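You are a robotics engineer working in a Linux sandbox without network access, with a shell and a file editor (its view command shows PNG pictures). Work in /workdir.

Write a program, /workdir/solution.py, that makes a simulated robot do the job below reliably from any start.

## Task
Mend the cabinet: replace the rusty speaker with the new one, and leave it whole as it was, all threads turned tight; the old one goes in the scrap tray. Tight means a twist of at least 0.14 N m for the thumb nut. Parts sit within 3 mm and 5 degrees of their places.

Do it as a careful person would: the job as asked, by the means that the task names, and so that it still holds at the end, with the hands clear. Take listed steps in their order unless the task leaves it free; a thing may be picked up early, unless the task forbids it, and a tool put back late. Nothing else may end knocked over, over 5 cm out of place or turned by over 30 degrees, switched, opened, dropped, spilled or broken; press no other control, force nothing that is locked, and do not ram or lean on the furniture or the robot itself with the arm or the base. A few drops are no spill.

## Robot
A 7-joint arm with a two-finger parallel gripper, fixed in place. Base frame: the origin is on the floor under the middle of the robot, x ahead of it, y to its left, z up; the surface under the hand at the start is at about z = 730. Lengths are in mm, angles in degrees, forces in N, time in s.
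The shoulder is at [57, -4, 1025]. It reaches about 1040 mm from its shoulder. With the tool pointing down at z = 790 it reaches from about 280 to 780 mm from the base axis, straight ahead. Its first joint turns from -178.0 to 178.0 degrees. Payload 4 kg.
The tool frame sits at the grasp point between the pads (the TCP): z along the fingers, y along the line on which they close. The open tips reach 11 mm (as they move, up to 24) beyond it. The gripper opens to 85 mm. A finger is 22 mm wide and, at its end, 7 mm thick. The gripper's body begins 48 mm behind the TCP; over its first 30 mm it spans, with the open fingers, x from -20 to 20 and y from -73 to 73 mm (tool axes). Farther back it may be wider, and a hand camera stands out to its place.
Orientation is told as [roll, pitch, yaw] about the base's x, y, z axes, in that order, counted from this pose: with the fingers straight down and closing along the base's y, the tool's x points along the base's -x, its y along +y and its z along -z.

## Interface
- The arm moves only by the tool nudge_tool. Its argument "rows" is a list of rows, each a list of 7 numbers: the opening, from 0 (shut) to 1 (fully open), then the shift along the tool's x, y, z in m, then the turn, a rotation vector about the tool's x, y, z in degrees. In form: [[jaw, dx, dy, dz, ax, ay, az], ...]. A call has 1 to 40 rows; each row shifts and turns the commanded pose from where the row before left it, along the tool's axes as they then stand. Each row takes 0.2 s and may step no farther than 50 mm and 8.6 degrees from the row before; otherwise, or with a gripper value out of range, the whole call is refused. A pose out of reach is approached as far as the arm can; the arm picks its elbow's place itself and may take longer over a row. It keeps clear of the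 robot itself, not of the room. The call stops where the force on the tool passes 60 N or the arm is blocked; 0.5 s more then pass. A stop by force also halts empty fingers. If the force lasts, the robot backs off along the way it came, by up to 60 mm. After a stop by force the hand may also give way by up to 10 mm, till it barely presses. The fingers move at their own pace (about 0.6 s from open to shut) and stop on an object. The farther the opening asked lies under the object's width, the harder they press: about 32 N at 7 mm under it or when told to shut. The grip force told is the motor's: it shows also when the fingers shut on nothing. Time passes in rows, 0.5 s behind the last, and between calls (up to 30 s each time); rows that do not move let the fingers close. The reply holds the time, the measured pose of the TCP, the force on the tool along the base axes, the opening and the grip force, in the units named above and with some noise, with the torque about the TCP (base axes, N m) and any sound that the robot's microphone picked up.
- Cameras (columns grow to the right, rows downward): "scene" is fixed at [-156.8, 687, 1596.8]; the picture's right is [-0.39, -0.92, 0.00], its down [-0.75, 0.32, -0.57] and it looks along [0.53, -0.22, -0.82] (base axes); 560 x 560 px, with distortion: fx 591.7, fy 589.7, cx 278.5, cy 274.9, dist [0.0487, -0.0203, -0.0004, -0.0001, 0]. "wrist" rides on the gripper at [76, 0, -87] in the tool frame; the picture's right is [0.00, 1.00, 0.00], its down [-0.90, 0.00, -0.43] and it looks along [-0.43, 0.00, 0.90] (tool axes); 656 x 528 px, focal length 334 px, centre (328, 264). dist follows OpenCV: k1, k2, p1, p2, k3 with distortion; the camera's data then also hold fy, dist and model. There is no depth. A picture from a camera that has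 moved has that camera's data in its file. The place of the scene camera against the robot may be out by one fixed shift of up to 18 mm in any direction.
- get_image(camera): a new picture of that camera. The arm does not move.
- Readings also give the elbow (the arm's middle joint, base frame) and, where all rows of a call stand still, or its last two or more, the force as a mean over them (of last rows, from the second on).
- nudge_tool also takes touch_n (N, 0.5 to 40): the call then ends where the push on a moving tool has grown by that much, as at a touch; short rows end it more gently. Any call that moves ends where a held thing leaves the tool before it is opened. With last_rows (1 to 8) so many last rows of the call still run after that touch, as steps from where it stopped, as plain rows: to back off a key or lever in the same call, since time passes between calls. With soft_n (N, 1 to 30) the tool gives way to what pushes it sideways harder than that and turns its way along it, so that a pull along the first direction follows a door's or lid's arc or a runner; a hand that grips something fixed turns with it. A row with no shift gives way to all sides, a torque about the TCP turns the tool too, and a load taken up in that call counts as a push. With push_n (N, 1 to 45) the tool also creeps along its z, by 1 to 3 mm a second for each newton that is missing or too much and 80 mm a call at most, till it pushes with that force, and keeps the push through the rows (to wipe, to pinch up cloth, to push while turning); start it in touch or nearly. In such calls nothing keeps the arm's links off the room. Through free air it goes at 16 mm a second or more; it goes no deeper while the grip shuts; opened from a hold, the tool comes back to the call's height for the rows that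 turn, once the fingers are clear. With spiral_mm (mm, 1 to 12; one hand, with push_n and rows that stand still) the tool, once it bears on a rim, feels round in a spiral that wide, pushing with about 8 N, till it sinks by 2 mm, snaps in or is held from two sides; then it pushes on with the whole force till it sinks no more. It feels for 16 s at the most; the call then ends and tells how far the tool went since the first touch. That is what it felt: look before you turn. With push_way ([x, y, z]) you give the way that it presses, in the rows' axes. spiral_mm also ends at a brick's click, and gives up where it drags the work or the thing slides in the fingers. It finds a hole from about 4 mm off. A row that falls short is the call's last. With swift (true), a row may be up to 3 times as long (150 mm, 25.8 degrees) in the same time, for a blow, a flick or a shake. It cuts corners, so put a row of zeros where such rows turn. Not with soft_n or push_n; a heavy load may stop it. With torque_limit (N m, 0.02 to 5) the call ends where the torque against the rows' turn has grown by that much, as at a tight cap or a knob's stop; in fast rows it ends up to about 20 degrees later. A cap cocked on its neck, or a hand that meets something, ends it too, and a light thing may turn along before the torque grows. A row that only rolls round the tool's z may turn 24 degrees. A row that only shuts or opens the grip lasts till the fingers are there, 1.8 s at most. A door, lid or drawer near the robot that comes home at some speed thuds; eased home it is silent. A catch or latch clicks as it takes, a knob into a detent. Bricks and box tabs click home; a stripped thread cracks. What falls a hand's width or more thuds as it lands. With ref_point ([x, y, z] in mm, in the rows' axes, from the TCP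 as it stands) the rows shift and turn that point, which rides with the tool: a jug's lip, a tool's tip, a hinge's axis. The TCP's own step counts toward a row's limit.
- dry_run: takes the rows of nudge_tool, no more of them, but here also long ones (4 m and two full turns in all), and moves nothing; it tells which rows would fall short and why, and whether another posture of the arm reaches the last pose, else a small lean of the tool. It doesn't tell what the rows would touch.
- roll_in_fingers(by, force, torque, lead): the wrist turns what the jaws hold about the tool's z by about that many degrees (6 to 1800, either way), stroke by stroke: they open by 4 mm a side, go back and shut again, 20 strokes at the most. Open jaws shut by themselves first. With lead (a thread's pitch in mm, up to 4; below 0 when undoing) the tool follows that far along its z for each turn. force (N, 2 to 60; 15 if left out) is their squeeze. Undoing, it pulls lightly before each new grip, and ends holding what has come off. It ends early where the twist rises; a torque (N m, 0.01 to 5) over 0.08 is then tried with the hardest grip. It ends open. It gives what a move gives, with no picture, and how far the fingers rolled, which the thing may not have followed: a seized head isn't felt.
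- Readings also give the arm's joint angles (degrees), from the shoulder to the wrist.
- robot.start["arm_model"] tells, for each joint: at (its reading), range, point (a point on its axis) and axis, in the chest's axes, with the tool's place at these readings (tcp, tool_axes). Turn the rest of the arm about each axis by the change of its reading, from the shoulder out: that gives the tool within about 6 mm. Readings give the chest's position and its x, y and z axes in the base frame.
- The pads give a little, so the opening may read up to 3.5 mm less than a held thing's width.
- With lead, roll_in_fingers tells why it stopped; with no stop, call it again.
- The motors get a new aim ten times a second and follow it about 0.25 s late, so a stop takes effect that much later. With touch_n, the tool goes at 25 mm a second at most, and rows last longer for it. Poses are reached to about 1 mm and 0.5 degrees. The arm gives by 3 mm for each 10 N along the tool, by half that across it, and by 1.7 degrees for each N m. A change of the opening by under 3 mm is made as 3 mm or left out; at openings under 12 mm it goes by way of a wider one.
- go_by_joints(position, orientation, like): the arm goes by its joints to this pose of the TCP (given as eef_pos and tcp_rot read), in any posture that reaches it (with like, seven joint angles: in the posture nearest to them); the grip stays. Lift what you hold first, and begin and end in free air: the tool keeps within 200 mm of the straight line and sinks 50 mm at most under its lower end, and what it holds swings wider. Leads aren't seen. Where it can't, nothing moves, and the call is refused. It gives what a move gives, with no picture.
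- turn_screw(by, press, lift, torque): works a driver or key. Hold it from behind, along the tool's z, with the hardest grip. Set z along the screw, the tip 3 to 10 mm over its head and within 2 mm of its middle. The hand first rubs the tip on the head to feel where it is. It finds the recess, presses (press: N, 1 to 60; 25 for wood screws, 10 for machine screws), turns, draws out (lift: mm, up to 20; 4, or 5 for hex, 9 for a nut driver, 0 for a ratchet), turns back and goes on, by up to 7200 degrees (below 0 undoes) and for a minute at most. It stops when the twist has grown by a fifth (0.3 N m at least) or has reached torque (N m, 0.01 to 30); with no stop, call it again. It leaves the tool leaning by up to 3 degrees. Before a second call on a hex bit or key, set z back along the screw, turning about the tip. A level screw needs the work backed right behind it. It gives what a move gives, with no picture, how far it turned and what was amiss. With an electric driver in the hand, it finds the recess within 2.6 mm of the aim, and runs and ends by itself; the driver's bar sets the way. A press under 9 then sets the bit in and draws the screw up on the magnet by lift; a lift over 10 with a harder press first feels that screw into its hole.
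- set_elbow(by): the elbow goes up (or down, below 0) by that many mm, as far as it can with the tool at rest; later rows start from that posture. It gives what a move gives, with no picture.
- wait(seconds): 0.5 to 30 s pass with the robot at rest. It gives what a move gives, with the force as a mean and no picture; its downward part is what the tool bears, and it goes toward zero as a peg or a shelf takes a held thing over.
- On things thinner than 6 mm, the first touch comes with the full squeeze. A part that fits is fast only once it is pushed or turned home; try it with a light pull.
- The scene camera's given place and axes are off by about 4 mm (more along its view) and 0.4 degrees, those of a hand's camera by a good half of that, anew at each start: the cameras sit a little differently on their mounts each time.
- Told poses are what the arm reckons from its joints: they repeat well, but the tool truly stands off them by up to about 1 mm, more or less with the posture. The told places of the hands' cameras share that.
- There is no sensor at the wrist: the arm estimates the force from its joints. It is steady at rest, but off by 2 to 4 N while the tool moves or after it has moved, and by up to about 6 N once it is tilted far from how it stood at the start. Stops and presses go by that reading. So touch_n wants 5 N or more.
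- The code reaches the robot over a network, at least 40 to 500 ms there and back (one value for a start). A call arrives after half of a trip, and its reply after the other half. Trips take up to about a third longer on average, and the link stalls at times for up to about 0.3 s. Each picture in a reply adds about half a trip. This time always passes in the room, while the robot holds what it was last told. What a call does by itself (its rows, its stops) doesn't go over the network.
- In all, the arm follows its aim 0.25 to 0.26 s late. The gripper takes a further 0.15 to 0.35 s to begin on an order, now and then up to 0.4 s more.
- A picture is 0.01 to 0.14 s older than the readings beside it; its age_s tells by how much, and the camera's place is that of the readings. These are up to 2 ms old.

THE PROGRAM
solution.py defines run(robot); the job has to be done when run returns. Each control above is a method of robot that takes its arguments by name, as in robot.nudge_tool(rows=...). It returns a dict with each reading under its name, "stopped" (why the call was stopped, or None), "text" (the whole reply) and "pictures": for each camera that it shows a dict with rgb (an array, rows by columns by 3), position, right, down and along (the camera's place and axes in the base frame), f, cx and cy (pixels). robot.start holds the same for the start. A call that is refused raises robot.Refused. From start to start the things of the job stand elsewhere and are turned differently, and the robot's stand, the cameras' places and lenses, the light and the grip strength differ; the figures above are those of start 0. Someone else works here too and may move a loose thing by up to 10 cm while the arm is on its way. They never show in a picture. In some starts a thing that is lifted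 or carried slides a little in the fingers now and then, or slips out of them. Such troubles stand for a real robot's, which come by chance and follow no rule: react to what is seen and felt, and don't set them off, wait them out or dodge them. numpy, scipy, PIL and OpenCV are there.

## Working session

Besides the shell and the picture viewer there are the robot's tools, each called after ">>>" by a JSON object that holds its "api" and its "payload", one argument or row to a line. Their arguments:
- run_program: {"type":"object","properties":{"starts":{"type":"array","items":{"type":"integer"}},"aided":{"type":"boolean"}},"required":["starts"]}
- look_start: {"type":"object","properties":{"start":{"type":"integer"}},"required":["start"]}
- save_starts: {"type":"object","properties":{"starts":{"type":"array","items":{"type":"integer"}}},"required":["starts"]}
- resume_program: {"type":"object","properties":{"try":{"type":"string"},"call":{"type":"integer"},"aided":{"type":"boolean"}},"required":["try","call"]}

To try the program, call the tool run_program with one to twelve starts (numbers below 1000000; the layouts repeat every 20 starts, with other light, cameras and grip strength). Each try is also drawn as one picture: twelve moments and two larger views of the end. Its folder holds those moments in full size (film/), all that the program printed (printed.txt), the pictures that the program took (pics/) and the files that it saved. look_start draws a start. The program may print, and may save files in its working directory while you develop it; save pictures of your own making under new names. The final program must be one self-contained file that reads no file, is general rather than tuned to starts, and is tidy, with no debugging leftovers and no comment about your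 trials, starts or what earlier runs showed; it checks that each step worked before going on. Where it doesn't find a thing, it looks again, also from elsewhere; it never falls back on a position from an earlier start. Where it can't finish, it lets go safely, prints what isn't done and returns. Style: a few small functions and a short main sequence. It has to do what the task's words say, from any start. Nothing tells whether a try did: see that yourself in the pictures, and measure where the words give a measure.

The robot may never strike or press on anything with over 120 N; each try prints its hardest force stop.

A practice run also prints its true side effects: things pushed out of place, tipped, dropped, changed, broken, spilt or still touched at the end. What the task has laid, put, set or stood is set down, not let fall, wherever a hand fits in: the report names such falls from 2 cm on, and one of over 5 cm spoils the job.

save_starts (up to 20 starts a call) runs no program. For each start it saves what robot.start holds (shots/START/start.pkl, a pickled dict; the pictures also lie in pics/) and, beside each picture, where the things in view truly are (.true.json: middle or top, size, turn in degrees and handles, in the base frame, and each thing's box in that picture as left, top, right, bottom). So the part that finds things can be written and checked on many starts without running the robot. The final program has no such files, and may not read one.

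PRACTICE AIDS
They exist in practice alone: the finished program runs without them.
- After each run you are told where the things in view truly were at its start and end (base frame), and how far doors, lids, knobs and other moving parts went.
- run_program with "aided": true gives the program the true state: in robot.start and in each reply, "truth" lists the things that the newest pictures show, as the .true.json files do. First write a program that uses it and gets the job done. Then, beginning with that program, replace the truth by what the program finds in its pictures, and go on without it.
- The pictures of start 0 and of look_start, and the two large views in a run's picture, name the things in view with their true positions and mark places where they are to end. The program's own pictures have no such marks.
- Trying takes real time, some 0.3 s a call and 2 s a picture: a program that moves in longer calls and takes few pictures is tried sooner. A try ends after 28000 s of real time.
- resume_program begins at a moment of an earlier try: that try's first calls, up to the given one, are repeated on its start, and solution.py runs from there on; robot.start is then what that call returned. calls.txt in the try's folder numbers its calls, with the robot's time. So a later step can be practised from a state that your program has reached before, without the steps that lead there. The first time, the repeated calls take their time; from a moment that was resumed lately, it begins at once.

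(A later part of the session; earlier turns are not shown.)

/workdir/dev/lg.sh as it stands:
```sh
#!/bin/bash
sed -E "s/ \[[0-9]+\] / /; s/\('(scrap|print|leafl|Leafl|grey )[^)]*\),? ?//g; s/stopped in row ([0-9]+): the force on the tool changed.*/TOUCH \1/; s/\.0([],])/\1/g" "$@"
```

```bash
cd /workdir && dev/lg.sh runs/016_start2/dbg.txt | sed -n '82,225p' | cut -c1-260
```

```text
#71 t=184.3 _run/parked_nut/travel n=1 p=[382.6, 437.2, 840] r=[0, 0, -131] F=[-0.3, -0.5, -0.9] Mz=0.02 w=31.9 g=0.0 j=[36, 48, -32, 82, 28, 59, -25]
#72 PIC11 _run/parked_nut/look [('new s', [245, 598, 768], 178, 0), ('thumb', [364, 377, 768], -45, 0), ('thumb', [413, 469, 764], 32, 0), ('thumb', [449, 293, 768], -45, 0), ('thumb', [533, 378, 768], -45, 0), ('rusty', [448, 377, 784], -45, 0), ('speak', [44
   find thumb nut [413.23 468.83 754.9  -45.     0.     0.  ] share 1.00
#73 t=186.7 _run/take n=1 p=[382.6, 437.2, 840.1] r=[0, 0, -131] F=[-0.3, -0.5, -0.9] Mz=0.03 w=35.2 g=0.1 j=[36, 48, -32, 82, 28, 59, -25]
#74 t=187.7 _run/take/travel n=1 p=[382.6, 436.7, 848.8] r=[0, 0.1, -131] F=[-0.3, -0.1, -1.6] Mz=-0.06 w=35.2 g=0.0 j=[35, 47, -34, 81, 28, 60, -26]
#75 t=191.0 _run/take/travel n=12 p=[413.4, 468.6, 849] r=[0.1, 0.2, -44.8] F=[0.5, -0.9, -1.2] Mz=-0.15 w=35.2 g=0.1 j=[30, 58, -52, 70, 45, 72, 54]
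#76 t=192.1 _run/take/travel n=1 p=[413, 468.9, 812.5] r=[0.1, 0.1, -45] F=[1.7, -1.1, -1] Mz=-0.06 w=35.2 g=0.1 j=[30, 60, -50, 72, 46, 68, 53]
#77 t=194.6 _run/take/lower n=8 p=[413.2, 469.2, 782.7] r=[0.1, 0.1, -45] F=[1.5, -0.1, 1.7] Mz=0.08 w=35.2 g=0.1 j=[31, 63, -49, 73, 47, 65, 52]
#78 t=195.6 _run/take/lower n=1 p=[413.4, 468.9, 783.1] r=[0.1, 0.1, -45] F=[1.4, -0.1, 1.7] Mz=0.07 w=35.2 g=0.0 j=[31, 63, -49, 73, 47, 65, 52]
#79 t=196.6 _run/take/settle n=1 p=[413.3, 468.9, 783] r=[0.1, 0.1, -45] F=[1.5, -0.1, 1.6] Mz=0.08 w=35.2 g=0.1 j=[31, 63, -49, 73, 47, 65, 52]
#80 t=198.0 _run/take n=1 p=[413.3, 468.9, 782.9] r=[0.1, 0.1, -45] F=[1.5, -0.2, 1.7] Mz=0.07 w=21.1 g=42.5 j=[31, 63, -49, 73, 47, 65, 52]
#81 t=200.2 _run/take/lift n=7 p=[413.2, 468.8, 802.4] r=[0.2, 0.1, -45] F=[0.9, -0.1, -2.5] Mz=-0.1 w=21.1 g=41.8 j=[30, 61, -49, 72, 46, 66, 53]
#82 t=201.2 _run/carry/travel n=1 p=[413.1, 468.7, 804.8] r=[0.1, 0.1, -45] F=[0.7, 0.1, -2.8] Mz=-0.14 w=21.1 g=41.5 j=[30, 61, -49, 72, 46, 67, 53]
#83 t=202.2 _run/carry/travel n=1 p=[444.4, 461.4, 804.5] r=[0, 0.2, -45] F=[0.5, -0.7, -2.5] Mz=-0.08 w=21.1 g=41.7 j=[28, 63, -50, 68, 47, 69, 57]
#84 t=203.2 _run/carry/travel n=1 p=[445.4, 462, 804.4] r=[0.1, 0.1, -45] F=[0.9, -1.7, -2.1] Mz=0.01 w=21.1 g=41.8 j=[28, 63, -50, 68, 47, 69, 57]
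#85 t=204.6 _run n=1 p=[445.5, 461.9, 804.5] r=[0.1, 0.1, -45] F=[0.9, -1.7, -1.7] Mz=0.01 w=34.1 g=0.0 j=[28, 63, -50, 68, 47, 69, 57]
#86 t=206.0 _run/release n=3 p=[445.2, 461.9, 849.3] r=[0.1, 0.2, -45] F=[1.4, -1.8, -1.3] Mz=-0.26 w=34.1 g=0.0 j=[28, 59, -52, 66, 45, 74, 58]
DROP 0 [445.09 461.62 776.9  -44.96   0.     0.  ]
STEP parked_nut after call 86
#87 t=207.8 _run/parked_nut/retrieve/stray_nut n=1 p=[445, 462.1, 849.3] r=[0.1, 0.1, -45] F=[1.4, -1.8, -1.4] Mz=-0.26 w=85.1 g=0.1 j=[28, 60, -52, 66, 45, 74, 58]
#88 t=211.2 _run/parked_nut/retrieve/stray_nut/travel n=13 p=[429.5, 446.3, 955.3] r=[0, 0.1, -133.7] F=[0.2, -1.6, -1.5] Mz=-0.05 w=85.1 g=0.1 j=[34, 45, -35, 63, 25, 79, -20]
#89 t=212.2 _run/parked_nut/retrieve/stray_nut/travel n=1 p=[429.9, 446.3, 954.3] r=[0, 0.1, -133.7] F=[0.4, -1.7, -1.3] Mz=-0.03 w=85.1 g=0.1 j=[34, 45, -35, 63, 25, 79, -20]
#90 PIC12 _run/parked_nut/retrieve/stray_nut/look [('new s', [245, 598, 768], 178, 0), ('thumb', [364, 377, 768], -45, 0), ('thumb', [436, 464, 766], 85, 90), ('thumb', [449, 293, 768], -45, 0), ('thumb', [533, 378, 768], -45, 0), ('rusty', [448, 377, 784], -4
   glint [435.33 463.93 764.9    0.     0.     0.  ]
#91 t=217.0 _run/parked_nut/retrieve/stray_nut/travel n=17 p=[441, 444.6, 848.9] r=[0.3, 0.2, 106.7] F=[0.8, -1.2, 0.4] Mz=-0.12 w=85.1 g=0.1 j=[46, 48, -6, 71, 5, 62, -126]
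#92 t=217.9 _run/parked_nut/retrieve/stray_nut/travel n=1 p=[441.2, 444.6, 849.3] r=[0.3, 0.2, 106.9] F=[0.7, -1.2, 0.5] Mz=-0.12 w=85.1 g=0.0 j=[46, 48, -7, 71, 6, 62, -126]
#93 PIC13 _run/parked_nut/retrieve/stray_nut/look [('new s', [245, 598, 768], 178, 0), ('thumb', [364, 377, 768], -45, 0), ('thumb', [436, 464, 766], 85, 90), ('thumb', [449, 293, 768], -45, 0), ('thumb', [533, 378, 768], -45, 0), ('rusty', [448, 377, 784], -4
#94 t=222.5 _run/parked_nut/retrieve/stray_nut/travel n=17 p=[388.3, 413, 848.9] r=[0.2, 0.2, -133.4] F=[1.9, -2.4, -0.1] Mz=-0.02 w=85.1 g=0.0 j=[31, 46, -37, 85, 31, 59, -29]
#95 t=223.6 _run/parked_nut/retrieve/stray_nut/travel n=1 p=[388, 412.8, 848.8] r=[0.2, 0.2, -133.3] F=[2, -2.1, -0.2] Mz=-0.01 w=85.1 g=0.0 j=[31, 46, -37, 85, 31, 59, -29]
#96 PIC14 _run/parked_nut/retrieve/stray_nut/look [('new s', [245, 598, 768], 178, 0), ('thumb', [364, 377, 768], -45, 0), ('thumb', [436, 464, 766], 85, 90), ('thumb', [449, 293, 768], -45, 0), ('thumb', [533, 378, 768], -45, 0), ('rusty', [448, 377, 784], -4
#97 t=225.4 _run/parked_nut/retrieve/stray_nut/travel n=3 p=[448.1, 479, 849.1] r=[0, -0.1, -133.3] F=[0.2, -0.8, -0.9] Mz=-0.05 w=85.1 g=0.1 j=[36, 56, -35, 61, 31, 71, -22]
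#98 t=226.4 _run/parked_nut/retrieve/stray_nut/travel n=1 p=[448.3, 478.4, 849.6] r=[0.1, 0.1, -133.3] F=[0.5, -0.9, -1] Mz=-0.06 w=85.1 g=0.0 j=[36, 56, -35, 62, 31, 70, -22]
#99 PIC15 _run/parked_nut/retrieve/stray_nut/look [('new s', [245, 598, 768], 178, 0), ('thumb', [364, 377, 768], -45, 0), ('thumb', [436, 464, 766], 85, 90), ('thumb', [449, 293, 768], -45, 0), ('thumb', [533, 378, 768], -45, 0), ('rusty', [448, 377, 784], -4
#100 t=231.0 _run/parked_nut/retrieve/stray_nut/travel n=17 p=[416.3, 468.6, 849.7] r=[0.1, 0.1, -13] F=[0.3, -0.2, 0.9] Mz=-0.11 w=85.1 g=0.0 j=[28, 61, -59, 69, 51, 76, 83]
#101 t=232.0 _run/parked_nut/retrieve/stray_nut/travel n=1 p=[416.1, 468.6, 850.2] r=[0.1, 0, -13] F=[0, -0.7, 0.7] Mz=-0.09 w=85.1 g=0.0 j=[28, 61, -59, 69, 51, 76, 83]
#102 PIC16 _run/parked_nut/retrieve/stray_nut/look [('new s', [245, 598, 768], 178, 0), ('thumb', [364, 377, 768], -45, 0), ('thumb', [436, 464, 766], 85, 90), ('thumb', [449, 293, 768], -45, 0), ('thumb', [533, 378, 768], -45, 0), ('rusty', [448, 377, 784], -
   body [437.22 463.97 765.2 ] [-0.99  0.09 -0.06] 0.5499972629918607 1.2s
   fit nut_pose 48 [437.78 463.78 752.56   0.     0.     0.  ] d [ 0.56 -0.19 -4.71  0.    0.    0.  ] share 0.39 
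   grasp [ 437.22  463.97  753.71 -185.      0.      0.  ] -0.06332782985574582 [437.22 463.97 780.65 -95.     0.     0.  ] room 2.920419293506474
#103 t=235.6 _run/parked_nut/retrieve/shift_nut/take n=1 p=[416.1, 468.6, 850.2] r=[0.1, 0, -13] F=[-0.1, -0.9, 0.7] Mz=-0.08 w=34.3 g=0.1 j=[28, 61, -59, 69, 51, 76, 83]
#104 t=238.8 _run/parked_nut/retrieve/shift_nut/take/travel n=12 p=[437.6, 464, 848.9] r=[-0.3, -0.1, -95] F=[0.2, -2, -0.6] Mz=-0.13 w=34.3 g=0.0 j=[32, 57, -44, 66, 38, 71, 11]
#105 t=239.9 _run/parked_nut/retrieve/shift_nut/take/travel n=1 p=[436.9, 464.4, 810.4] r=[-0.2, -0.1, -94.8] F=[1.7, -1.5, -0.9] Mz=0.04 w=34.3 g=0.1 j=[32, 59, -42, 68, 39, 66, 10]
#106 t=242.3 _run/parked_nut/retrieve/shift_nut/take/lower n=8 p=[437.6, 463.9, 782] r=[0.1, 0.3, -95.4] F=[1.1, -1.5, 2.5] Mz=-0.09 w=34.3 g=0.6 j=[32, 61, -41, 70, 40, 62, 9]
#107 t=243.3 _run/parked_nut/retrieve/shift_nut/take/lower n=1 p=[437.6, 463.9, 782] r=[0.1, 0.3, -95.4] F=[1.2, -1.2, 2.4] Mz=-0.07 w=34.3 g=0.6 j=[32, 61, -41, 70, 40, 62, 9]
#108 t=244.3 _run/parked_nut/retrieve/shift_nut/take/settle n=1 p=[437.5, 463.8, 782] r=[0, -0.2, -94.8] F=[1.4, -1.9, 4.5] Mz=-0.02 w=34.3 g=0.5 j=[32, 61, -41, 70, 40, 63, 9]
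#109 t=250.1 _run/parked_nut/retrieve/shift_nut/take n=1 p=[438.5, 464.1, 782.6] r=[0.4, -0.1, -94.8] F=[3, -1.3, 4.2] Mz=-0.04 w=23.1 g=42.3 j=[32, 61, -41, 70, 40, 63, 9]
#110 t=252.4 _run/parked_nut/retrieve/shift_nut/take/lift n=7 p=[433.3, 464.8, 799.1] r=[-0.8, -0.2, -94.7] F=[-4.3, -1.1, 0.6] Mz=-0.11 w=20.0 g=41.7 j=[32, 60, -42, 69, 39, 65, 10]
#111 t=253.5 _run/parked_nut/retrieve/shift_nut/set_down/carry/travel n=2 p=[437.1, 463.8, 851.4] r=[0, -0.2, -94.8] F=[-0.1, -1.6, -0.5] Mz=-0.12 w=19.6 g=41.8 j=[32, 57, -44, 66, 38, 71, 11]
#112 t=256.5 _run/parked_nut/retrieve/shift_nut/set_down/carry/travel n=11 p=[625.7, 195.1, 851.8] r=[0.6, 0, -18.6] F=[0.7, 0.6, -1.2] Mz=0.01 w=19.6 g=42.1 j=[-6, 63, -62, 67, 53, 77, 112]
#113 t=257.6 _run/parked_nut/retrieve/shift_nut/set_down/carry/travel n=1 p=[626, 195.1, 852.2] r=[0.5, -0.1, -18.8] F=[0.7, -0.2, -1.6] Mz=-0.01 w=19.6 g=41.7 j=[-6, 63, -61, 67, 53, 77, 111]
#114 t=262.1 _run/parked_nut/retrieve/shift_nut/set_down/lower n=19 p=[626.4, 195.9, 779.4] r=[0.5, -0.1, -18.8] F=[0.9, -1.1, 0.2] Mz=-0.06 w=19.6 g=42.3 j=[-5, 68, -58, 70, 56, 70, 109]
#115 t=264.3 _run/parked_nut/retrieve/shift_nut/set_down/lower n=16 p=[626.7, 196.2, 777.9] r=[0.5, -0.1, -18.8] F=[0.2, -0.3, 0.9] Mz=0.0 w=19.6 g=41.9 j=[-5, 68, -57, 70, 56, 70, 109] TOUCH 7
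#116 t=265.7 _run/parked_nut/retrieve/shift_nut/set_down/release n=1 p=[626.7, 196.2, 777.8] r=[0.5, -0.1, -18.8] F=[0.6, -0.2, 0.4] Mz=0.0 w=30.8 g=0.0 j=[-5, 68, -57, 70, 56, 70, 109]
#117 t=267.7 _run/parked_nut/retrieve/shift_nut/set_down/release n=5 p=[626.2, 196, 849] r=[0.5, -0.1, -18.7] F=[0.2, -0.5, -1.4] Mz=-0.05 w=30.8 g=0.1 j=[-5, 62, -60, 67, 52, 76, 112]
#118 t=269.3 _run/parked_nut/retrieve/stray_nut n=1 p=[626.2, 196.2, 848.8] r=[0.3, -0.5, -18.8] F=[0.7, -1.2, -0.9] Mz=-0.04 w=85.1 g=0.0 j=[-5, 62, -59, 67, 52, 76, 112]
#119 t=274.1 _run/parked_nut/retrieve/stray_nut/travel n=20 p=[605.2, 188.8, 955.4] r=[-0.1, 0.2, -162.6] F=[2.2, -1, -0.2] Mz=-0.2 w=85.1 g=0.1 j=[3, 45, -34, 64, 24, 78, -17]
#120 t=275.1 _run/parked_nut/retrieve/stray_nut/travel n=1 p=[605.3, 188.7, 954.9] r=[-0.1, 0.2, -162.5] F=[2.1, -0.9, -0.2] Mz=-0.2 w=85.1 g=0.0 j=[3, 45, -34, 64, 24, 78, -17]
#121 PIC17 _run/parked_nut/retrieve/stray_nut/look [('new s', [245, 598, 768], 178, 0), ('thumb', [360, 375, 768], -44, 0), ('thumb', [627, 194, 754], 161, 90), ('thumb', [447, 292, 768], -44, 0), ('thumb', [530, 379, 768], -44, 0), ('rusty', [445, 377, 784], 
   glint [520.53 390.97 764.9    0.     0.     0.  ]
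#122 t=279.2 _run/parked_nut/retrieve/stray_nut/travel n=14 p=[523.5, 370.2, 849] r=[-0.3, 0.2, 97] F=[3, -1.7, -1.8] Mz=-0.01 w=85.1 g=0.0 j=[35, 49, -7, 69, 7, 62, -126]
#123 t=280.2 _run/parked_nut/retrieve/stray_nut/travel n=1 p=[523.2, 370.4, 849.3] r=[-0.3, 0.1, 97.2] F=[3, -1.3, -1.8] Mz=0.01 w=85.1 g=0.1 j=[35, 49, -8, 69, 7, 62, -126]
#124 PIC18 _run/parked_nut/retrieve/stray_nut/look [('new s', [245, 598, 768], 178, 0), ('thumb', [360, 375, 768], -44, 0), ('thumb', [627, 194, 754], 161, 90), ('thumb', [447, 292, 768], -44, 0), ('thumb', [530, 379, 768], -44, 0), ('rusty', [445, 377, 784], 
#125 t=284.9 _run/parked_nut/retrieve/stray_nut/travel n=17 p=[464.5, 349.1, 849.4] r=[0, 0.1, -143.3] F=[0.6, -1.8, -0.4] Mz=-0.07 w=85.1 g=0.2 j=[20, 47, -38, 83, 31, 60, -28]
#126 t=285.9 _run/parked_nut/retrieve/stray_nut/travel n=1 p=[464.4, 349.3, 849.2] r=[0, 0.1, -143.4] F=[0.6, -1.7, -0.4] Mz=-0.07 w=85.1 g=0.1 j=[20, 47, -38, 83, 31, 60, -28]
#127 PIC19 _run/parked_nut/retrieve/stray_nut/look [('new s', [245, 598, 768], 178, 0), ('thumb', [360, 375, 768], -44, 0), ('thumb', [627, 194, 754], 161, 90), ('thumb', [447, 292, 768], -44, 0), ('thumb', [530, 379, 768], -44, 0), ('rusty', [445, 377, 784], 
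#128 t=287.9 _run/parked_nut/retrieve/stray_nut/travel n=3 p=[536, 403.1, 849.1] r=[0, -0.4, -142.9] F=[0.4, -1.7, -0.2] Mz=-0.03 w=85.1 g=0.0 j=[25, 58, -37, 59, 32, 73, -21]
#129 t=289.0 _run/parked_nut/retrieve/stray_nut/travel n=1 p=[536.4, 402.8, 849.9] r=[0, -0.2, -142.9] F=[0.1, -1.6, -0.4] Mz=-0.01 w=85.1 g=0.0 j=[25, 58, -37, 59, 32, 72, -21]
#130 PIC20 _run/parked_nut/retrieve/stray_nut/look [('new s', [245, 598, 768], 178, 0), ('thumb', [360, 375, 768], -44, 0), ('thumb', [627, 194, 754], 161, 90), ('thumb', [447, 292, 768], -44, 0), ('thumb', [530, 379, 768], -44, 0), ('rusty', [445, 377, 784], 
#131 t=293.7 _run/parked_nut/retrieve/stray_nut/travel n=17 p=[502.7, 397.9, 850] r=[0.2, -0.1, -23.3] F=[0.9, -0.2, -0.8] Mz=-0.12 w=85.1 g=0.2 j=[18, 62, -59, 68, 51, 76, 84]
#132 t=294.7 _run/parked_nut/retrieve/stray_nut/travel n=1 p=[501.7, 399, 849.9] r=[0.1, -0.1, -22.9] F=[1.3, -0.9, -0.9] Mz=-0.1 w=85.1 g=0.1 j=[18, 62, -59, 67, 51, 76, 84]
#133 PIC21 _run/parked_nut/retrieve/stray_nut/look [('new s', [245, 598, 768], 178, 0), ('thumb', [360, 375, 768], -44, 0), ('thumb', [627, 194, 754], 161, 90), ('thumb', [447, 292, 768], -44, 0), ('thumb', [530, 379, 768], -44, 0), ('rusty', [445, 377, 784], 
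   body [529.67 379.49 776.69] [ 0.11 -0.05 -0.99] 0.4116377456142615 1.5s
   fit nut_pose 48 [530.55 379.27 759.16   0.     0.     0.  ] d [ 0.88 -0.22  0.55  0.    0.    0.  ] share 0.94 
   grasp [530.55 379.27 759.16  -0.     0.     0.  ] 1 [ 530.55  379.27  787.16 -190.      0.      0.  ] room 2.7586128697277132
#134 t=298.3 _run/parked_nut/retrieve/shift_nut/take n=1 p=[501.8, 398.9, 850] r=[0.2, -0.1, -22.9] F=[1.3, -1, -0.9] Mz=-0.1 w=34.3 g=0.1 j=[18, 62, -59, 67, 51, 76, 84]
#135 t=303.9 _run/parked_nut/retrieve/shift_nut/take/travel n=24 p=[530.9, 380.1, 850.4] r=[-0.1, -0.2, 169.8] F=[1.4, 0.2, -1.3] Mz=0.02 w=34.3 g=0.1 j=[27, 53, -26, 65, 22, 67, -62]
#136 t=305.0 _run/parked_nut/retrieve/shift_nut/take/travel n=1 p=[530.7, 379, 817.6] r=[-0.1, -0.2, 169.9] F=[0.9, -0.5, -1.3] Mz=-0.01 w=34.3 g=0.1 j=[27, 55, -26, 67, 23, 63, -64]
#137 t=307.4 _run/parked_nut/retrieve/shift_nut/take/lower n=8 p=[530.1, 379.9, 787.1] r=[0.2, 0.2, 170] F=[0.3, -1, 0.6] Mz=-0.05 w=34.3 g=0.1 j=[28, 57, -24, 68, 24, 59, -64]
#138 t=308.4 _run/parked_nut/retrieve/shift_nut/take/lower n=1 p=[530, 379.9, 787.8] r=[0.2, 0.2, 169.9] F=[0.3, -1, 0.6] Mz=-0.05 w=34.3 g=0.0 j=[28, 57, -24, 68, 24, 59, -64]
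#139 t=309.6 _run/parked_nut/retrieve/shift_nut/take/settle n=1 p=[530.7, 379.1, 787.4] r=[-0.1, -0.2, 169.9] F=[0.5, -1.1, 0.9] Mz=-0.18 w=34.3 g=0.0 j=[27, 57, -25, 68, 24, 59, -64]
#140 t=310.9 _run/parked_nut/retrieve/shift_nut/take n=1 p=[530.6, 379.1, 787.7] r=[-0.1, -0.2, 169.9] F=[0.5, -1.1, 0.4] Mz=-0.17 w=22.0 g=41.8 j=[27, 57, -25, 68, 24, 59, -64]
#141 t=313.1 _run/parked_nut/retrieve/shift_nut/take/lift n=7 p=[528.1, 379.1, 804.1] r=[0, -0.4, 170.1] F=[-0.2, -0.2, -16.6] Mz=0.0 w=22.0 g=41.9 j=[27, 56, -25, 68, 23, 61, -63]
#142 t=314.4 _run/parked_nut/retrieve/shift_nut/set_down/carry/travel n=2 p=[530.5, 378.9, 852.3] r=[0, -0.2, 170] F=[-1.6, -1.1, -14.5] Mz=-0.25 w=21.6 g=41.7 j=[26, 53, -27, 65, 23, 67, -63]
#143 t=319.3 _run/parked_nut/retrieve/shift_nut/set_down/carry/travel n=21 p=[415, 471.4, 852.8] r=[0.7, -0.5, -45.6] F=[5, 1.8, -14.2] Mz=-0.15 w=23.1 g=42.1 j=[29, 60, -57, 69, 50, 74, 51]
#144 t=320.4 _run/parked_nut/retrieve/shift_nut/set_down/carry/travel n=1 p=[414.8, 471.4, 853.2] r=[0.4, -0.2, -45.4] F=[6.4, 2.3, -13.4] Mz=-0.14 w=23.1 g=41.9 j=[29, 60, -57, 69, 49, 75, 51]
#145 t=322.0 _run/parked_nut/retrieve/shift_nut/set_down/lower n=16 p=[414.9, 472.5, 845.2] r=[0.6, -0.2, -45.4] F=[-1.1, -2.2, -17.3] Mz=-0.12 w=22.0 g=41.6 j=[29, 60, -57, 70, 50, 74, 51] TOUCH 4
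PRINT Trying again: the thumb nut did not come to rest at its place.
#146 t=323.2 _run/let_go/carry/travel n=1 p=[416.9, 473.3, 854.4] r=[0.7, -0.1, -45.6] F=[0.9, -0.1, -0.7] Mz=0.0 w=0.0 g=30.6 j=[29, 60, -57, 69, 49, 74, 51] stopped in row 1: the held thing left the tool; the commanded pose is now the measured one
PRINT Trying again: the thumb nut has slipped out of the fingers.
#147 t=324.7 _run/let_go/release n=1 p=[416.5, 473.1, 854.5] r=[0.7, -0.2, -45.5] F=[1, -1.1, 0] Mz=0.06 w=10.8 g=0.1 j=[29, 60, -57, 69, 49, 74, 52]
#148 t=325.7 _run/let_go/release n=1 p=[416.4, 473.1, 854.4] r=[0.7, -0.2, -45.5] F=[1.1, -1.2, 0] Mz=0.06 w=10.8 g=0.0 j=[29, 60, -57, 69, 49, 74, 52]
#149 t=327.5 _run/parked_nut/retrieve/stray_nut n=1 p=[416.5, 473.1, 854.4] r=[0.7, -0.2, -45.5] F=[0.9, -1.1, 0] Mz=0.06 w=85.1 g=0.1 j=[29, 60, -57, 69, 49, 74, 52]
#150 t=330.7 _run/parked_nut/retrieve/stray_nut/travel n=12 p=[402.5, 456.8, 954.8] r=[0.1, 0.1, -131.2] F=[1.3, -1.6, -0.6] Mz=-0.15 w=85.1 g=0.0 j=[34, 46, -42, 65, 29, 79, -23]
#151 t=331.6 _run/parked_nut/retrieve/stray_nut/travel n=1 p=[402.4, 456.9, 955.1] r=[0.1, 0.1, -131.2] F=[1.2, -1.4, -0.7] Mz=-0.15 w=85.1 g=0.1 j=[34, 46, -42, 65, 29, 79, -23]
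#152 PIC22 _run/parked_nut/retrieve/stray_nut/look [('new s', [245, 598, 768], 178, 0), ('thumb', [280, 379, 774], -6, 7), ('thumb', [626, 194, 754], 161, 90), ('thumb', [399, 366, 774], -6, 7), ('thumb', [411, 485, 789], 94, 7), ('rusty', [345, 430, 797], -6,
   glint [409.09 481.44 764.9    0.     0.     0.  ]
#153 t=336.4 _run/parked_nut/retrieve/stray_nut/travel n=17 p=[415.8, 462.2, 849.3] r=[0.2, 0, 109.8] F=[0.6, -1.1, -1.4] Mz=-0.04 w=85.1 g=0.0 j=[46, 48, -12, 71, 10, 62, -129]
#154 t=337.5 _run/parked_nut/retrieve/stray_nut/travel n=1 p=[415.5, 462.2, 849.8] r=[0.1, 0, 109.4] F=[0.9, -1, -1.4] Mz=-0.01 w=85.1 g=0.1 j=[46, 48, -12, 71, 10, 62, -130]
#155 PIC23 _run/parked_nut/retrieve/stray_nut/look [('new s', [245, 598, 768], 178, 0), ('thumb', [280, 379, 774], -6, 7), ('thumb', [626, 194, 754], 161, 90), ('thumb', [399, 366, 774], -6, 7), ('thumb', [411, 485, 789], 94, 7), ('rusty', [345, 430, 797], -6,
#156 t=342.2 _run/parked_nut/retrieve/stray_nut/travel n=17 p=[363.8, 427.1, 849.8] r=[0.2, 0.1, -130.5] F=[-0.5, -2.4, -1.1] Mz=-0.05 w=85.1 g=0.1 j=[31, 48, -43, 85, 36, 61, -32]
#157 t=343.2 _run/parked_nut/retrieve/stray_nut/travel n=1 p=[363.7, 427.6, 850.2] r=[0.2, 0.1, -130.6] F=[0.2, -1.9, -1] Mz=0.01 w=85.1 g=0.0 j=[31, 48, -43, 85, 36, 61, -33]
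#158 PIC24 _run/parked_nut/retrieve/stray_nut/look [('new s', [245, 598, 768], 178, 0), ('thumb', [280, 379, 774], -6, 7), ('thumb', [626, 194, 754], 161, 90), ('thumb', [399, 366, 774], -6, 7), ('thumb', [411, 485, 789], 94, 7), ('rusty', [345, 430, 797], -6,
#159 t=345.0 _run/parked_nut/retrieve/stray_nut/travel n=3 p=[421.9, 496, 849.8] r=[0.1, -0.1, -130.6] F=[0.5, -1.2, -1.1] Mz=0.17 w=85.1 g=0.1 j=[37, 58, -41, 62, 35, 72, -25]
#160 t=346.1 _run/parked_nut/retrieve/stray_nut/travel n=1 p=[422.4, 497.2, 849.8] r=[-0.3, 0.1, -130.1] F=[0.1, -0.4, -1.6] Mz=-0.02 w=85.1 g=0.1 j=[37, 58, -41, 62, 35, 72, -24]
#161 PIC25 _run/parked_nut/retrieve/stray_nut/look [('new s', [245, 598, 768], 178, 0), ('thumb', [280, 379, 774], -6, 7), ('thumb', [626, 194, 754], 161, 90), ('thumb', [399, 366, 774], -6, 7), ('thumb', [411, 485, 789], 94, 7), ('rusty', [345, 430, 797], -6,
#162 t=350.8 _run/parked_nut/retrieve/stray_nut/travel n=17 p=[389, 484.9, 849.6] r=[0.2, -0.2, -10.5] F=[0.9, -1.3, 0.1] Mz=-0.06 w=85.1 g=0.0 j=[30, 63, -64, 70, 55, 78, 80]
#163 t=351.8 _run/parked_nut/retrieve/stray_nut/travel n=1 p=[389.3, 485.2, 849.6] r=[0.2, -0.1, -10.6] F=[0.6, -1.4, 0.5] Mz=-0.05 w=85.1 g=0.2 j=[30, 63, -64, 70, 55, 78, 80]
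#164 PIC26 _run/parked_nut/retrieve/stray_nut/look [('new s', [245, 598, 768], 178, 0), ('thumb', [280, 379, 774], -6, 7), ('thumb', [626, 194, 754], 161, 90), ('thumb', [399, 366, 774], -6, 7), ('thumb', [411, 485, 789], 94, 7), ('rusty', [345, 430, 797], -6,
   body [411.68 483.32 797.07] [ 0.03  0.11 -0.99] 0.5985885124330222 1.5s
   fit nut_pose 48 [411.85 483.45 779.47   0.     0.     0.  ] d [0.17 0.14 0.55 0.   0.   0.  ] share 0.67 
   grasp [411.68 483.32 786.87 -92.76   0.     0.  ] -0.9934651555379403 [ 414.62  480.6   812.88 -222.76    0.      0.  ] room -1.3753072804126987
#165 t=355.7 _run/parked_nut/retrieve/rake n=1 p=[389.2, 484.7, 850.1] r=[0.1, -0.1, -10.6] F=[0.8, -1.5, -0.2] Mz=-0.06 w=0.0 g=33.8 j=[30, 63, -64, 70, 55, 78, 80]
#166 t=360.1 _run/parked_nut/retrieve/rake/travel n=18 p=[413.7, 478.4, 848.6] r=[-0.3, -0.2, -135] F=[0.4, -2, -0.9] Mz=0.07 w=0.0 g=34.3 j=[36, 55, -40, 68, 34, 69, -30]
#167 t=361.1 _run/parked_nut/retrieve/rake/travel n=1 p=[413.6, 478.6, 845] r=[-0.3, -0.2, -135] F=[0.8, -1.6, 0.1] Mz=0.13 w=0.0 g=33.8 j=[36, 55, -39, 68, 34, 68, -30]
#168 t=362.6 _run/parked_nut/retrieve/rake/lower n=3 p=[413.6, 478.5, 836.3] r=[0.3, -0.1, -135] F=[0.6, -1.8, 0.5] Mz=0.16 w=0.0 g=33.5 j=[36, 56, -39, 68, 34, 67, -30]
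#169 t=365.8 _run/parked_nut/retrieve/rake/lower n=12 p=[413.9, 478.9, 824.9] r=[0.3, -0.1, -135] F=[0.4, -0.3, -0.5] Mz=0.09 w=0.0 g=33.9 j=[36, 56, -38, 69, 35, 66, -30]
#170 t=368.8 _run/parked_nut/retrieve/rake n=11 p=[419.8, 461.7, 822.4] r=[0.2, -0.1, -135] F=[1, -0.5, -0.3] Mz=-0.01 w=0.0 g=33.9 j=[33, 56, -40, 72, 36, 65, -31]
#171 t=370.2 _run/parked_nut/retrieve/rake/release n=1 p=[419.7, 461.8, 822.5] r=[0.2, -0.1, -135] F=[1, -0.6, -0.4] Mz=0.0 w=10.8 g=0.0 j=[33, 56, -40, 72, 36, 65, -31]
#172 t=371.4 _run/parked_nut/retrieve/rake/release n=2 p=[419.5, 461.9, 848.8] r=[0.2, 0, -135] F=[0.8, -1.7, -2.3] Mz=-0.01 w=10.8 g=0.1 j=[33, 54, -40, 70, 35, 68, -30]
#173 t=373.4 _run/parked_nut/retrieve/stray_nut n=1 p=[419.5, 461.9, 848.3] r=[0.2, -0.1, -135] F=[0.8, -1.7, -2.2] Mz=-0.01 w=85.1 g=0.1 j=[33, 54, -40, 70, 35, 68, -30]
#174 t=375.1 _run/parked_nut/retrieve/stray_nut/travel n=3 p=[396.9, 466.1, 955.5] r=[-0.2, 0.2, -130.5] F=[1.4, -2.5, -1.7] Mz=0.05 w=85.1 g=0.1 j=[35, 47, -43, 64, 30, 80, -24]
#175 t=376.2 _run/parked_nut/retrieve/stray_nut/travel n=1 p=[397.1, 466.2, 954.9] r=[-0.2, 0.1, -130.5] F=[1.4, -2.5, -1.8] Mz=0.05 w=85.1 g=0.0 j=[34, 47, -43, 64, 30, 80, -24]
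#176 PIC27 _run/parked_nut/retrieve/stray_nut/look [('new s', [245, 598, 768], 178, 0), ('thumb', [280, 378, 774], -6, 7), ('thumb', [626, 194, 754], 161, 90), ('thumb', [399, 366, 774], -6, 7), ('thumb', [411, 485, 789], 94, 7), ('rusty', [345, 430, 797], -6,
   glint [409.68 481.32 764.9    0.     0.     0.  ]
#177 t=380.8 _run/parked_nut/retrieve/stray_nut/travel n=17 p=[416.4, 463.1, 849.2] r=[0.2, -0.1, 109.6] F=[1.1, -2.2, -0.8] Mz=-0.08 w=85.1 g=0.0 j=[45, 48, -14, 71, 12, 62, -131]
#178 t=381.9 _run/parked_nut/retrieve/stray_nut/travel n=1 p=[416.2, 462.8, 849.1] r=[0.2, -0.1, 109.7] F=[1.1, -1.8, -0.4] Mz=-0.1 w=85.1 g=0.1 j=[45, 48, -14, 71, 12, 62, -130]
#179 PIC28 _run/parked_nut/retrieve/stray_nut/look [('new s', [245, 598, 768], 178, 0), ('thumb', [280, 378, 774], -6, 7), ('thumb', [626, 194, 754], 161, 90), ('thumb', [399, 366, 774], -6, 7), ('thumb', [411, 485, 789], 94, 7), ('rusty', [345, 430, 797], -6,
#180 t=386.6 _run/parked_nut/retrieve/stray_nut/travel n=17 p=[364.5, 427.4, 848.7] r=[0, -0.1, -130.4] F=[1, -2, 0.9] Mz=0.03 w=85.1 g=0.1 j=[30, 49, -44, 85, 36, 61, -33]
#181 t=387.6 _run/parked_nut/retrieve/stray_nut/travel n=1 p=[363.2, 428.4, 849.8] r=[0, -0.1, -130.5] F=[1, -2.4, 0.7] Mz=0.03 w=85.1 g=0.1 j=[31, 48, -44, 85, 36, 61, -33]
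#182 PIC29 _run/parked_nut/retrieve/stray_nut/look [('new s', [245, 598, 768], 178, 0), ('thumb', [280, 378, 774], -6, 7), ('thumb', [626, 194, 754], 161, 90), ('thumb', [399, 366, 774], -6, 7), ('thumb', [411, 485, 789], 94, 7), ('rusty', [345, 430, 797], -6,
#183 t=389.4 _run/parked_nut/retrieve/stray_nut/travel n=3 p=[421.7, 496.9, 849.2] r=[-0.1, -0.2, -130.4] F=[-0.1, -2.5, 0] Mz=-0.07 w=85.1 g=0.0 j=[36, 58, -43, 62, 37, 73, -26]
#184 t=390.3 _run/parked_nut/retrieve/stray_nut/travel n=1 p=[422.4, 496.8, 850.6] r=[0, 0.1, -130.5] F=[0.1, -2, -0.3] Mz=-0.13 w=85.1 g=0.0 j=[36, 58, -43, 62, 37, 72, -26]
#185 PIC30 _run/parked_nut/retrieve/stray_nut/look [('new s', [245, 598, 768], 178, 0), ('thumb', [280, 378, 774], -6, 7), ('thumb', [626, 194, 754], 161, 90), ('thumb', [399, 366, 774], -6, 7), ('thumb', [411, 485, 789], 94, 7), ('rusty', [345, 430, 797], -6,
#186 t=395.1 _run/parked_nut/retrieve/stray_nut/travel n=17 p=[390.9, 484.6, 849.9] r=[0.4, -0.3, -10.4] F=[0.3, 0, -0.9] Mz=-0.12 w=85.1 g=0.0 j=[29, 64, -65, 70, 56, 78, 80]
#187 t=396.0 _run/parked_nut/retrieve/stray_nut/travel n=1 p=[390.6, 485, 849.7] r=[-0.1, 0, -10.5] F=[0.8, -0.5, -1.2] Mz=-0.02 w=85.1 g=0.1 j=[29, 64, -65, 69, 56, 79, 80]
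#188 PIC31 _run/parked_nut/retrieve/stray_nut/look [('new s', [245, 598, 768], 178, 0), ('thumb', [280, 378, 774], -6, 7), ('thumb', [626, 194, 754], 161, 90), ('thumb', [399, 366, 774], -6, 7), ('thumb', [411, 485, 789], 94, 7), ('rusty', [345, 430, 797], -6,
   body [411.59 484.39 796.73] [ 0.06 -0.18 -0.98] 0.6226644769999284 1.9s
   fit nut_pose 48 [411.91 483.46 779.3    0.     0.     0.  ] d [ 0.32 -0.93 -0.06  0.    0.    0.  ] share 0.75 
   grasp [411.59 484.39 785.87 -92.76   0.     0.  ] -0.9827911755745681 [ 411.59  484.39  811.88 -132.76    0.      0.  ] room -1.15448274425583
#189 t=400.4 _run/parked_nut/retrieve/rake n=1 p=[390.7, 484.8, 849.7] r=[-0.1, 0, -10.5] F=[0.8, -0.6, -1.2] Mz=-0.02 w=0.0 g=33.6 j=[29, 64, -65, 69, 56, 79, 80]
#190 t=404.8 _run/parked_nut/retrieve/rake/travel n=18 p=[413.1, 480, 850.6] r=[-0.2, 0.1, -134.8] F=[-0.1, -1.8, -0.9] Mz=-0.03 w=0.0 g=33.7 j=[35, 55, -41, 67, 35, 69, -30]
#191 t=405.8 _run/parked_nut/retrieve/rake/travel n=1 p=[412.2, 479.6, 845] r=[-0.2, 0, -134.7] F=[0.9, -2, -0.3] Mz=0.14 w=0.0 g=33.9 j=[35, 56, -41, 68, 35, 68, -30]
#192 t=407.1 _run/parked_nut/retrieve/rake/lower n=3 p=[413.8, 479.7, 836.1] r=[-0.1, 0, -134.7] F=[1.6, -1.7, -0.7] Mz=0.05 w=0.0 g=33.6 j=[35, 56, -40, 68, 36, 68, -30]
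#193 t=410.6 _run/parked_nut/retrieve/rake/lower n=13 p=[413.8, 479.7, 824.9] r=[-0.2, 0, -135.2] F=[0.3, -1, -0.3] Mz=0.1 w=0.0 g=34.0 j=[35, 57, -41, 69, 37, 66, -32]
```

View /workdir/runs/016_start2/film.png

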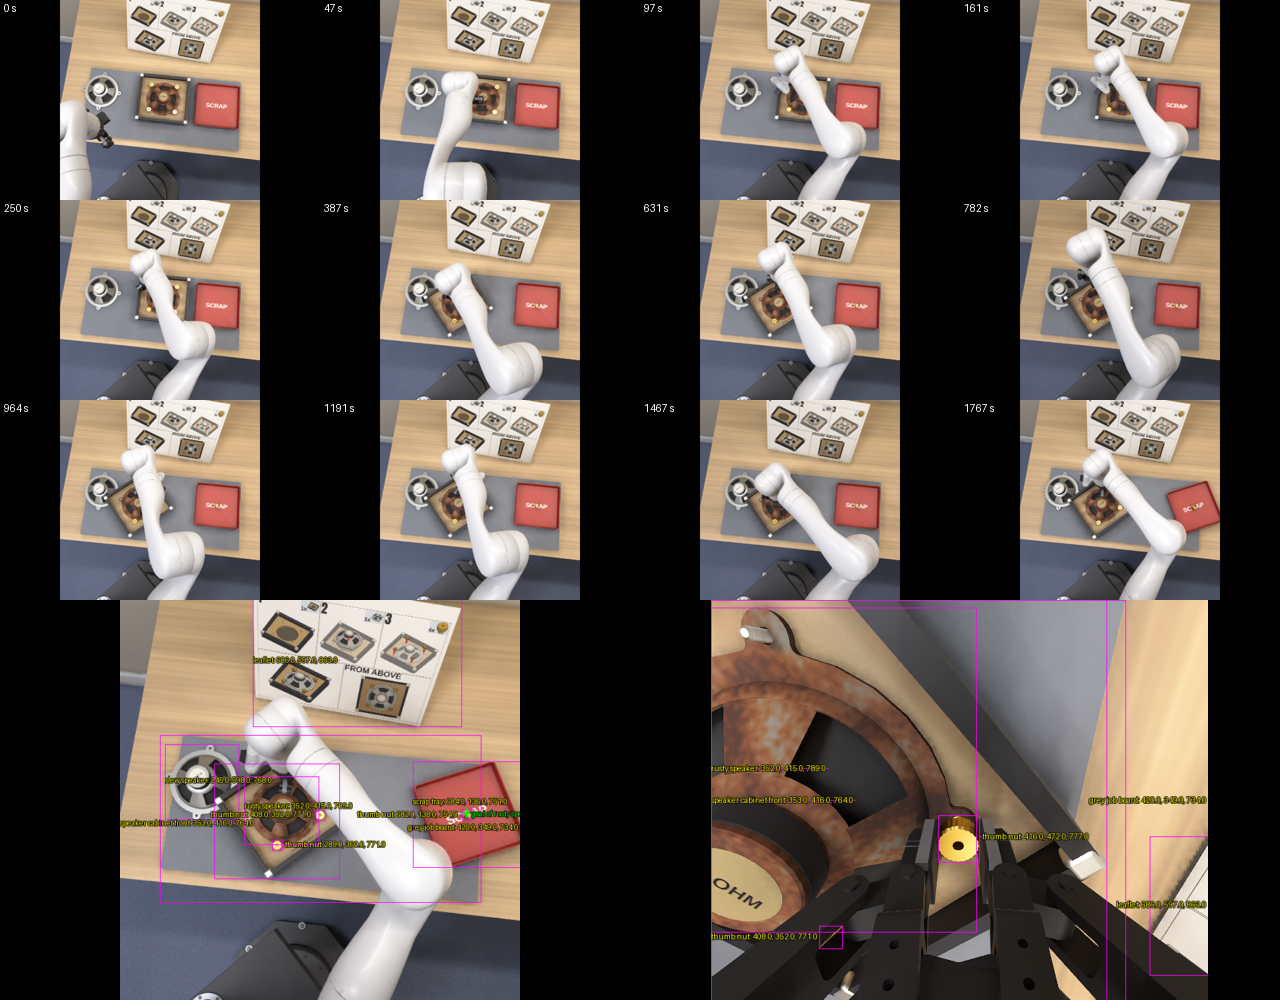

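```bash
cd /workdir && for s in 8 3; do echo == $s; cat runs/016_start$s/printed.txt; grep -n "DROP\|grasp \|body " runs/016_start$s/dbg.txt | cut -c1-200 | head -16; done; echo; dev/lg.sh runs/016_start8/dbg.txt | awk '/DROP 1/{f=1} f' | grep -v "stray_nut/travel" | head -34 | cut -c1-230
```

```text
== 8
t=459.8 Trying again: the thumb nut has slipped out of the fingers.
t=512.0 recovered 0
t=684.1 Trying again: the fingers did not get round the thumb nut.
t=720.3 Trying again: the fingers did not get round the thumb nut.
t=756.7 Trying again: the fingers did not get round the thumb nut.
t=793.4 Trying again: the fingers did not get round the thumb nut.
t=830.4 Trying again: the fingers did not get round the thumb nut.
t=867.0 FAILED 1 the fingers did not get round the thumb nut
107:DROP 0 [398.17 414.13 776.5  -45.25   0.     0.  ]
126:   body [395.06 423.89 765.34] [-0.3   0.95  0.09] 0.5469341073441412 1.4s
128:   grasp [ 395.06  423.89  754.5  -252.75    0.      0.  ] 0.0904351876955334 [ 395.06  423.89  781.59 -162.75    0.      0.  ] room 2.5516557311357912
162:   body [657.88 228.65 753.53] [-0.28 -0.96  0.02] 0.5034938759680386 1.1s
164:   grasp [ 657.88  228.65  742.59 -106.52    0.      0.  ] 0.022225353239043344 [ 657.88  228.65  769.61 -196.52    0.      0.  ] room 111.42044594581449
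195:   body [656.19 223.88 761.43] [-0.    0.05 -1.  ] 0.38751369441761013 0.9s
197:   grasp [656.19 223.88 751.87 -90.91   0.     0.  ] -0.9986126909715936 [ 656.19  223.88  777.87 -250.91    0.      0.  ] room 114.42040885803499
228:   body [657.91 231.74 751.92] [ 0.08 -0.93  0.37] 0.5518778431423378 0.8s
230:   grasp [657.91 231.74 741.95 -84.77   0.     0.  ] 0.3657528458823634 [ 657.91  231.74  769.32 -174.77    0.      0.  ] room 104.90247068504112
261:   body [658.39 231.33 761.05] [-0.04  0.06 -1.  ] 0.41255535200064797 1.4s
263:   grasp [658.27 231.56 742.53   0.     0.     0.  ] 1 [ 658.27  231.56  770.53 -250.      0.      0.  ] room 110.7141098686418
294:   body [384.26 447.19 773.01] [-0.04 -0.1  -0.99] 0.567761525715052 1.4s
296:   grasp [384.38 446.66 754.66   0.     0.     0.  ] 1 [384.38 446.66 782.66 -45.     0.     0.  ] room 2.062793614006466
335:DROP 1 [356.57 419.42 777.5  -45.15   0.     0.  ]
354:   body [355.16 418.52 774.12] [ 0.11  0.03 -0.99] 0.4330744723423719 1.4s
356:   grasp [355.63 418.75 754.81   0.     0.     0.  ] 1 [355.63 418.75 782.81 -45.     0.     0.  ] room -4.352244438929915
== 3
t=534.8 recovered 0
t=736.1 Trying again: the fingers did not get round the thumb nut.
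t=778.0 Trying again: the fingers did not get round the thumb nut.
t=819.2 Trying again: the fingers did not get round the thumb nut.
t=859.9 Trying again: the fingers did not get round the thumb nut.
t=900.6 Trying again: the fingers did not get round the thumb nut.
t=941.8 FAILED 1 the fingers did not get round the thumb nut
98:DROP 0 [535.82 512.9  776.8  -45.17   0.     0.  ]
117:   body [540.   483.73 765.37] [-0.01 -0.   -1.  ] 0.42986772575836973 1.1s
119:   grasp [540.   483.73 756.25 -81.85   0.     0.  ] -0.9999356933060246 [ 540.    483.73  782.25 -226.85    0.      0.  ] room 7.849534602558705
152:   body [626.99 335.27 753.57] [ 0.  0. -1.] 0.389221973769048 1.1s
154:   grasp [626.99 335.27 744.53 -81.85   0.     0.  ] -0.9999950656971173 [ 626.99  335.27  770.53 -241.85    0.      0.  ] room 117.64837685253337
186:   body [629.76 329.49 752.54] [-0.11  0.92  0.37] 0.5858410530697548 1.2s
188:   grasp [629.76 329.49 742.55  96.66   0.     0.  ] 0.3656701567509255 [ 629.76  329.49  769.92 -173.34    0.      0.  ] room 115.4602560558568
221:   body [628.06 335.84 753.57] [-0.15 -0.99 -0.03] 0.4884083815811495 1.0s
223:   grasp [628.06 335.84 742.29 -98.38   0.     0.  ] -0.0330038965760667 [ 628.06  335.84  769.26 -188.38    0.      0.  ] room 112.2425880522444
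261:   body [628.61 330.9  761.61] [ 0.01  0.01 -1.  ] 0.2863079673263806 1.2s
263:   grasp [628.6  330.99 742.86   0.     0.     0.  ] 1 [ 628.6   330.99  770.86 -240.      0.      0.  ] room 122.47124687359377
312:DROP 1 [579.   512.01 777.8  -45.17   0.     0.  ]
332:   body [579.38 512.35 774.09] [ 0.02  0.17 -0.98] 0.39175993292685224 1.1s
334:   grasp [579.37 512.94 754.83   0.     0.     0.  ] 1 [ 579.37  512.94  782.83 -175.      0.      0.  ] room -4.4037995895032225
360:   body [574.   511.49 773.79] [-0.06  0.04 -1.  ] 0.49552468673623845 1.8s
362:   grasp [573.88 511.69 754.76   0.     0.     0.  ] 1 [ 573.88  511.69  782.76 -225.      0.      0.  ] room -3.37164613958646

DROP 1 [356.57 419.42 777.5  -45.15   0.     0.  ]
STEP parked_nut after call 291
#292 t=533.9 _run/parked_nut/retrieve/stray_nut n=1 p=[356.3, 419.7, 848.2] r=[0.1, 0.2, -45.1] F=[0.2, -0.3, -0.3] Mz=-0.25 w=85.1 g=0.0 j=[20, 64, -76, 87, 63, 78, 34]
#295 PIC44 _run/parked_nut/retrieve/stray_nut/look [('new s', [228, 552, 768], 28, 0), ('thumb', [356, 420, 764], -180, 0), ('thumb', [483, 498, 768], -45, 0), ('thumb', [483, 328, 768], -45, 0), ('thumb', [568, 413, 768], -45, 0)
   glint [354.47 417.11 764.5    0.     0.     0.  ]
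#298 PIC45 _run/parked_nut/retrieve/stray_nut/look [('new s', [228, 552, 768], 28, 0), ('thumb', [356, 420, 764], -180, 0), ('thumb', [483, 498, 768], -45, 0), ('thumb', [483, 328, 768], -45, 0), ('thumb', [568, 413, 768], -45, 0)
#301 PIC46 _run/parked_nut/retrieve/stray_nut/look [('new s', [228, 552, 768], 28, 0), ('thumb', [356, 420, 764], -180, 0), ('thumb', [483, 498, 768], -45, 0), ('thumb', [483, 328, 768], -45, 0), ('thumb', [568, 413, 768], -45, 0)
#304 PIC47 _run/parked_nut/retrieve/stray_nut/look [('new s', [228, 552, 768], 28, 0), ('thumb', [356, 420, 764], -180, 0), ('thumb', [483, 498, 768], -45, 0), ('thumb', [483, 328, 768], -45, 0), ('thumb', [568, 413, 768], -45, 0)
#307 PIC48 _run/parked_nut/retrieve/stray_nut/look [('new s', [228, 552, 768], 28, 0), ('thumb', [356, 420, 764], -180, 0), ('thumb', [483, 498, 768], -45, 0), ('thumb', [483, 328, 768], -45, 0), ('thumb', [568, 413, 768], -45, 0)
   body [355.16 418.52 774.12] [ 0.11  0.03 -0.99] 0.4330744723423719 1.4s
   fit nut_pose 48 [355.63 418.75 754.81   0.     0.     0.  ] d [ 0.47  0.24 -1.12  0.    0.    0.  ] share 0.83 
   grasp [355.63 418.75 754.81   0.     0.     0.  ] 1 [355.63 418.75 782.81 -45.     0.     0.  ] room -4.352244438929915
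#308 t=557.8 _run/parked_nut/retrieve/rake n=1 p=[334.8, 420.6, 849.9] r=[-0.1, 0, -10.6] F=[0.1, -1, 0.8] Mz=-0.07 w=0.0 g=26.6 j=[20, 66, -81, 90, 66, 82, 64]
#309 t=561.9 _run/parked_nut/retrieve/rake/travel n=18 p=[360.8, 418.3, 847.8] r=[-0.2, -0.1, -135.5] F=[-0.4, -0.2, 0] Mz=-0.05 w=0.0 g=26.4 j=[23, 54, -59, 87, 49, 67, -47]
#310 t=562.9 _run/parked_nut/retrieve/rake/travel n=1 p=[360.5, 417.8, 813] r=[-0.2, -0.1, -135.4] F=[-0.5, -0.5, 1.4] Mz=0.02 w=0.0 g=26.8 j=[24, 57, -58, 89, 52, 64, -49]
#311 t=564.1 _run/parked_nut/retrieve/rake/lower n=3 p=[361.3, 418.7, 804.3] r=[0.1, -0.1, -135.1] F=[0.4, -0.5, 0.8] Mz=0.02 w=0.0 g=27.3 j=[24, 58, -57, 89, 53, 63, -49]
#312 t=566.4 _run/parked_nut/retrieve/rake/lower n=12 p=[361.5, 418.4, 797.5] r=[0.1, -0.1, -135.1] F=[-0.1, -1.1, 3.1] Mz=-0.01 w=0.0 g=27.2 j=[24, 58, -56, 89, 53, 62, -50] TOUCH 9
#313 t=569.0 _run/parked_nut/retrieve/rake n=10 p=[379.4, 416.5, 798.1] r=[0.2, -0.2, -135] F=[-2.5, -3, 6.6] Mz=0.03 w=0.0 g=26.6 j=[24, 59, -56, 87, 53, 63, -47]
#314 t=570.6 _run/parked_nut/retrieve/rake/release n=1 p=[379.3, 416.4, 798] r=[0.1, -0.1, -135] F=[-1, -0.3, 0.6] Mz=0.01 w=10.9 g=0.0 j=[24, 59, -56, 87, 53, 63, -47]
#315 t=572.0 _run/parked_nut/retrieve/rake/release n=4 p=[378.7, 417.1, 848.5] r=[0.1, -0.1, -135.1] F=[0.1, -1.5, -0.7] Mz=-0.24 w=10.9 g=0.0 j=[23, 55, -58, 85, 48, 68, -44]
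#316 t=573.4 _run/parked_nut/retrieve/stray_nut n=1 p=[378.8, 417.7, 848.1] r=[0.1, -0.1, -135.1] F=[0.4, -0.6, -0.4] Mz=-0.17 w=85.1 g=0.1 j=[23, 55, -58, 85, 48, 68, -44]
#319 PIC49 _run/parked_nut/retrieve/stray_nut/look [('new s', [228, 552, 768], 28, 0), ('thumb', [361, 423, 764], -179, 0), ('thumb', [483, 498, 768], -45, 0), ('thumb', [483, 328, 768], -45, 0), ('thumb', [568, 413, 768], -45, 0)
   glint [359.63 420.75 764.5    0.     0.     0.  ]
#322 PIC50 _run/parked_nut/retrieve/stray_nut/look [('new s', [228, 552, 768], 28, 0), ('thumb', [361, 423, 764], -179, 0), ('thumb', [483, 498, 768], -45, 0), ('thumb', [483, 328, 768], -45, 0), ('thumb', [568, 413, 768], -45, 0)
#325 PIC51 _run/parked_nut/retrieve/stray_nut/look [('new s', [228, 552, 768], 28, 0), ('thumb', [361, 423, 764], -179, 0), ('thumb', [483, 498, 768], -45, 0), ('thumb', [483, 328, 768], -45, 0), ('thumb', [568, 413, 768], -45, 0)
#328 PIC52 _run/parked_nut/retrieve/stray_nut/look [('new s', [228, 552, 768], 28, 0), ('thumb', [361, 423, 764], -179, 0), ('thumb', [483, 498, 768], -45, 0), ('thumb', [483, 328, 768], -45, 0), ('thumb', [568, 413, 768], -45, 0)
#331 PIC53 _run/parked_nut/retrieve/stray_nut/look [('new s', [228, 552, 768], 28, 0), ('thumb', [361, 423, 764], -179, 0), ('thumb', [483, 498, 768], -45, 0), ('thumb', [483, 328, 768], -45, 0), ('thumb', [568, 413, 768], -45, 0)
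   body [360.2  421.5  773.09] [ 0.09 -0.   -1.  ] 0.502897281699825 1.0s
   fit nut_pose 48 [360.72 421.43 754.75   0.     0.     0.  ] d [ 0.52 -0.07  0.14  0.    0.    0.  ] share 0.92 
   grasp [360.72 421.43 754.75   0.     0.     0.  ] 1 [ 360.72  421.43  782.75 -135.      0.      0.  ] room -2.70206128262123
#332 t=596.8 _run/parked_nut/retrieve/rake n=1 p=[340.1, 424.6, 849.7] r=[-0.1, -0.1, -10.5] F=[0.5, -0.9, 0.9] Mz=0.01 w=0.0 g=27.9 j=[20, 66, -80, 88, 66, 82, 65]
#333 t=601.0 _run/parked_nut/retrieve/rake/travel n=18 p=[365.2, 421.3, 847.8] r=[0, -0.1, -134.9] F=[-0.5, -0.1, 0.6] Mz=0.03 w=0.0 g=27.3 j=[24, 54, -58, 86, 49, 68, -46]
#334 t=602.0 _run/parked_nut/retrieve/rake/travel n=1 p=[365.5, 421.1, 813] r=[0, -0.1, -134.9] F=[0.1, 0, 0.2] Mz=-0.07 w=0.0 g=27.1 j=[24, 58, -57, 88, 52, 64, -48]
#335 t=603.1 _run/parked_nut/retrieve/rake/lower n=3 p=[365.4, 421, 804.3] r=[0, -0.1, -135] F=[-0.9, -1.2, 2] Mz=0.0 w=0.0 g=27.5 j=[24, 58, -56, 88, 52, 63, -48]
```

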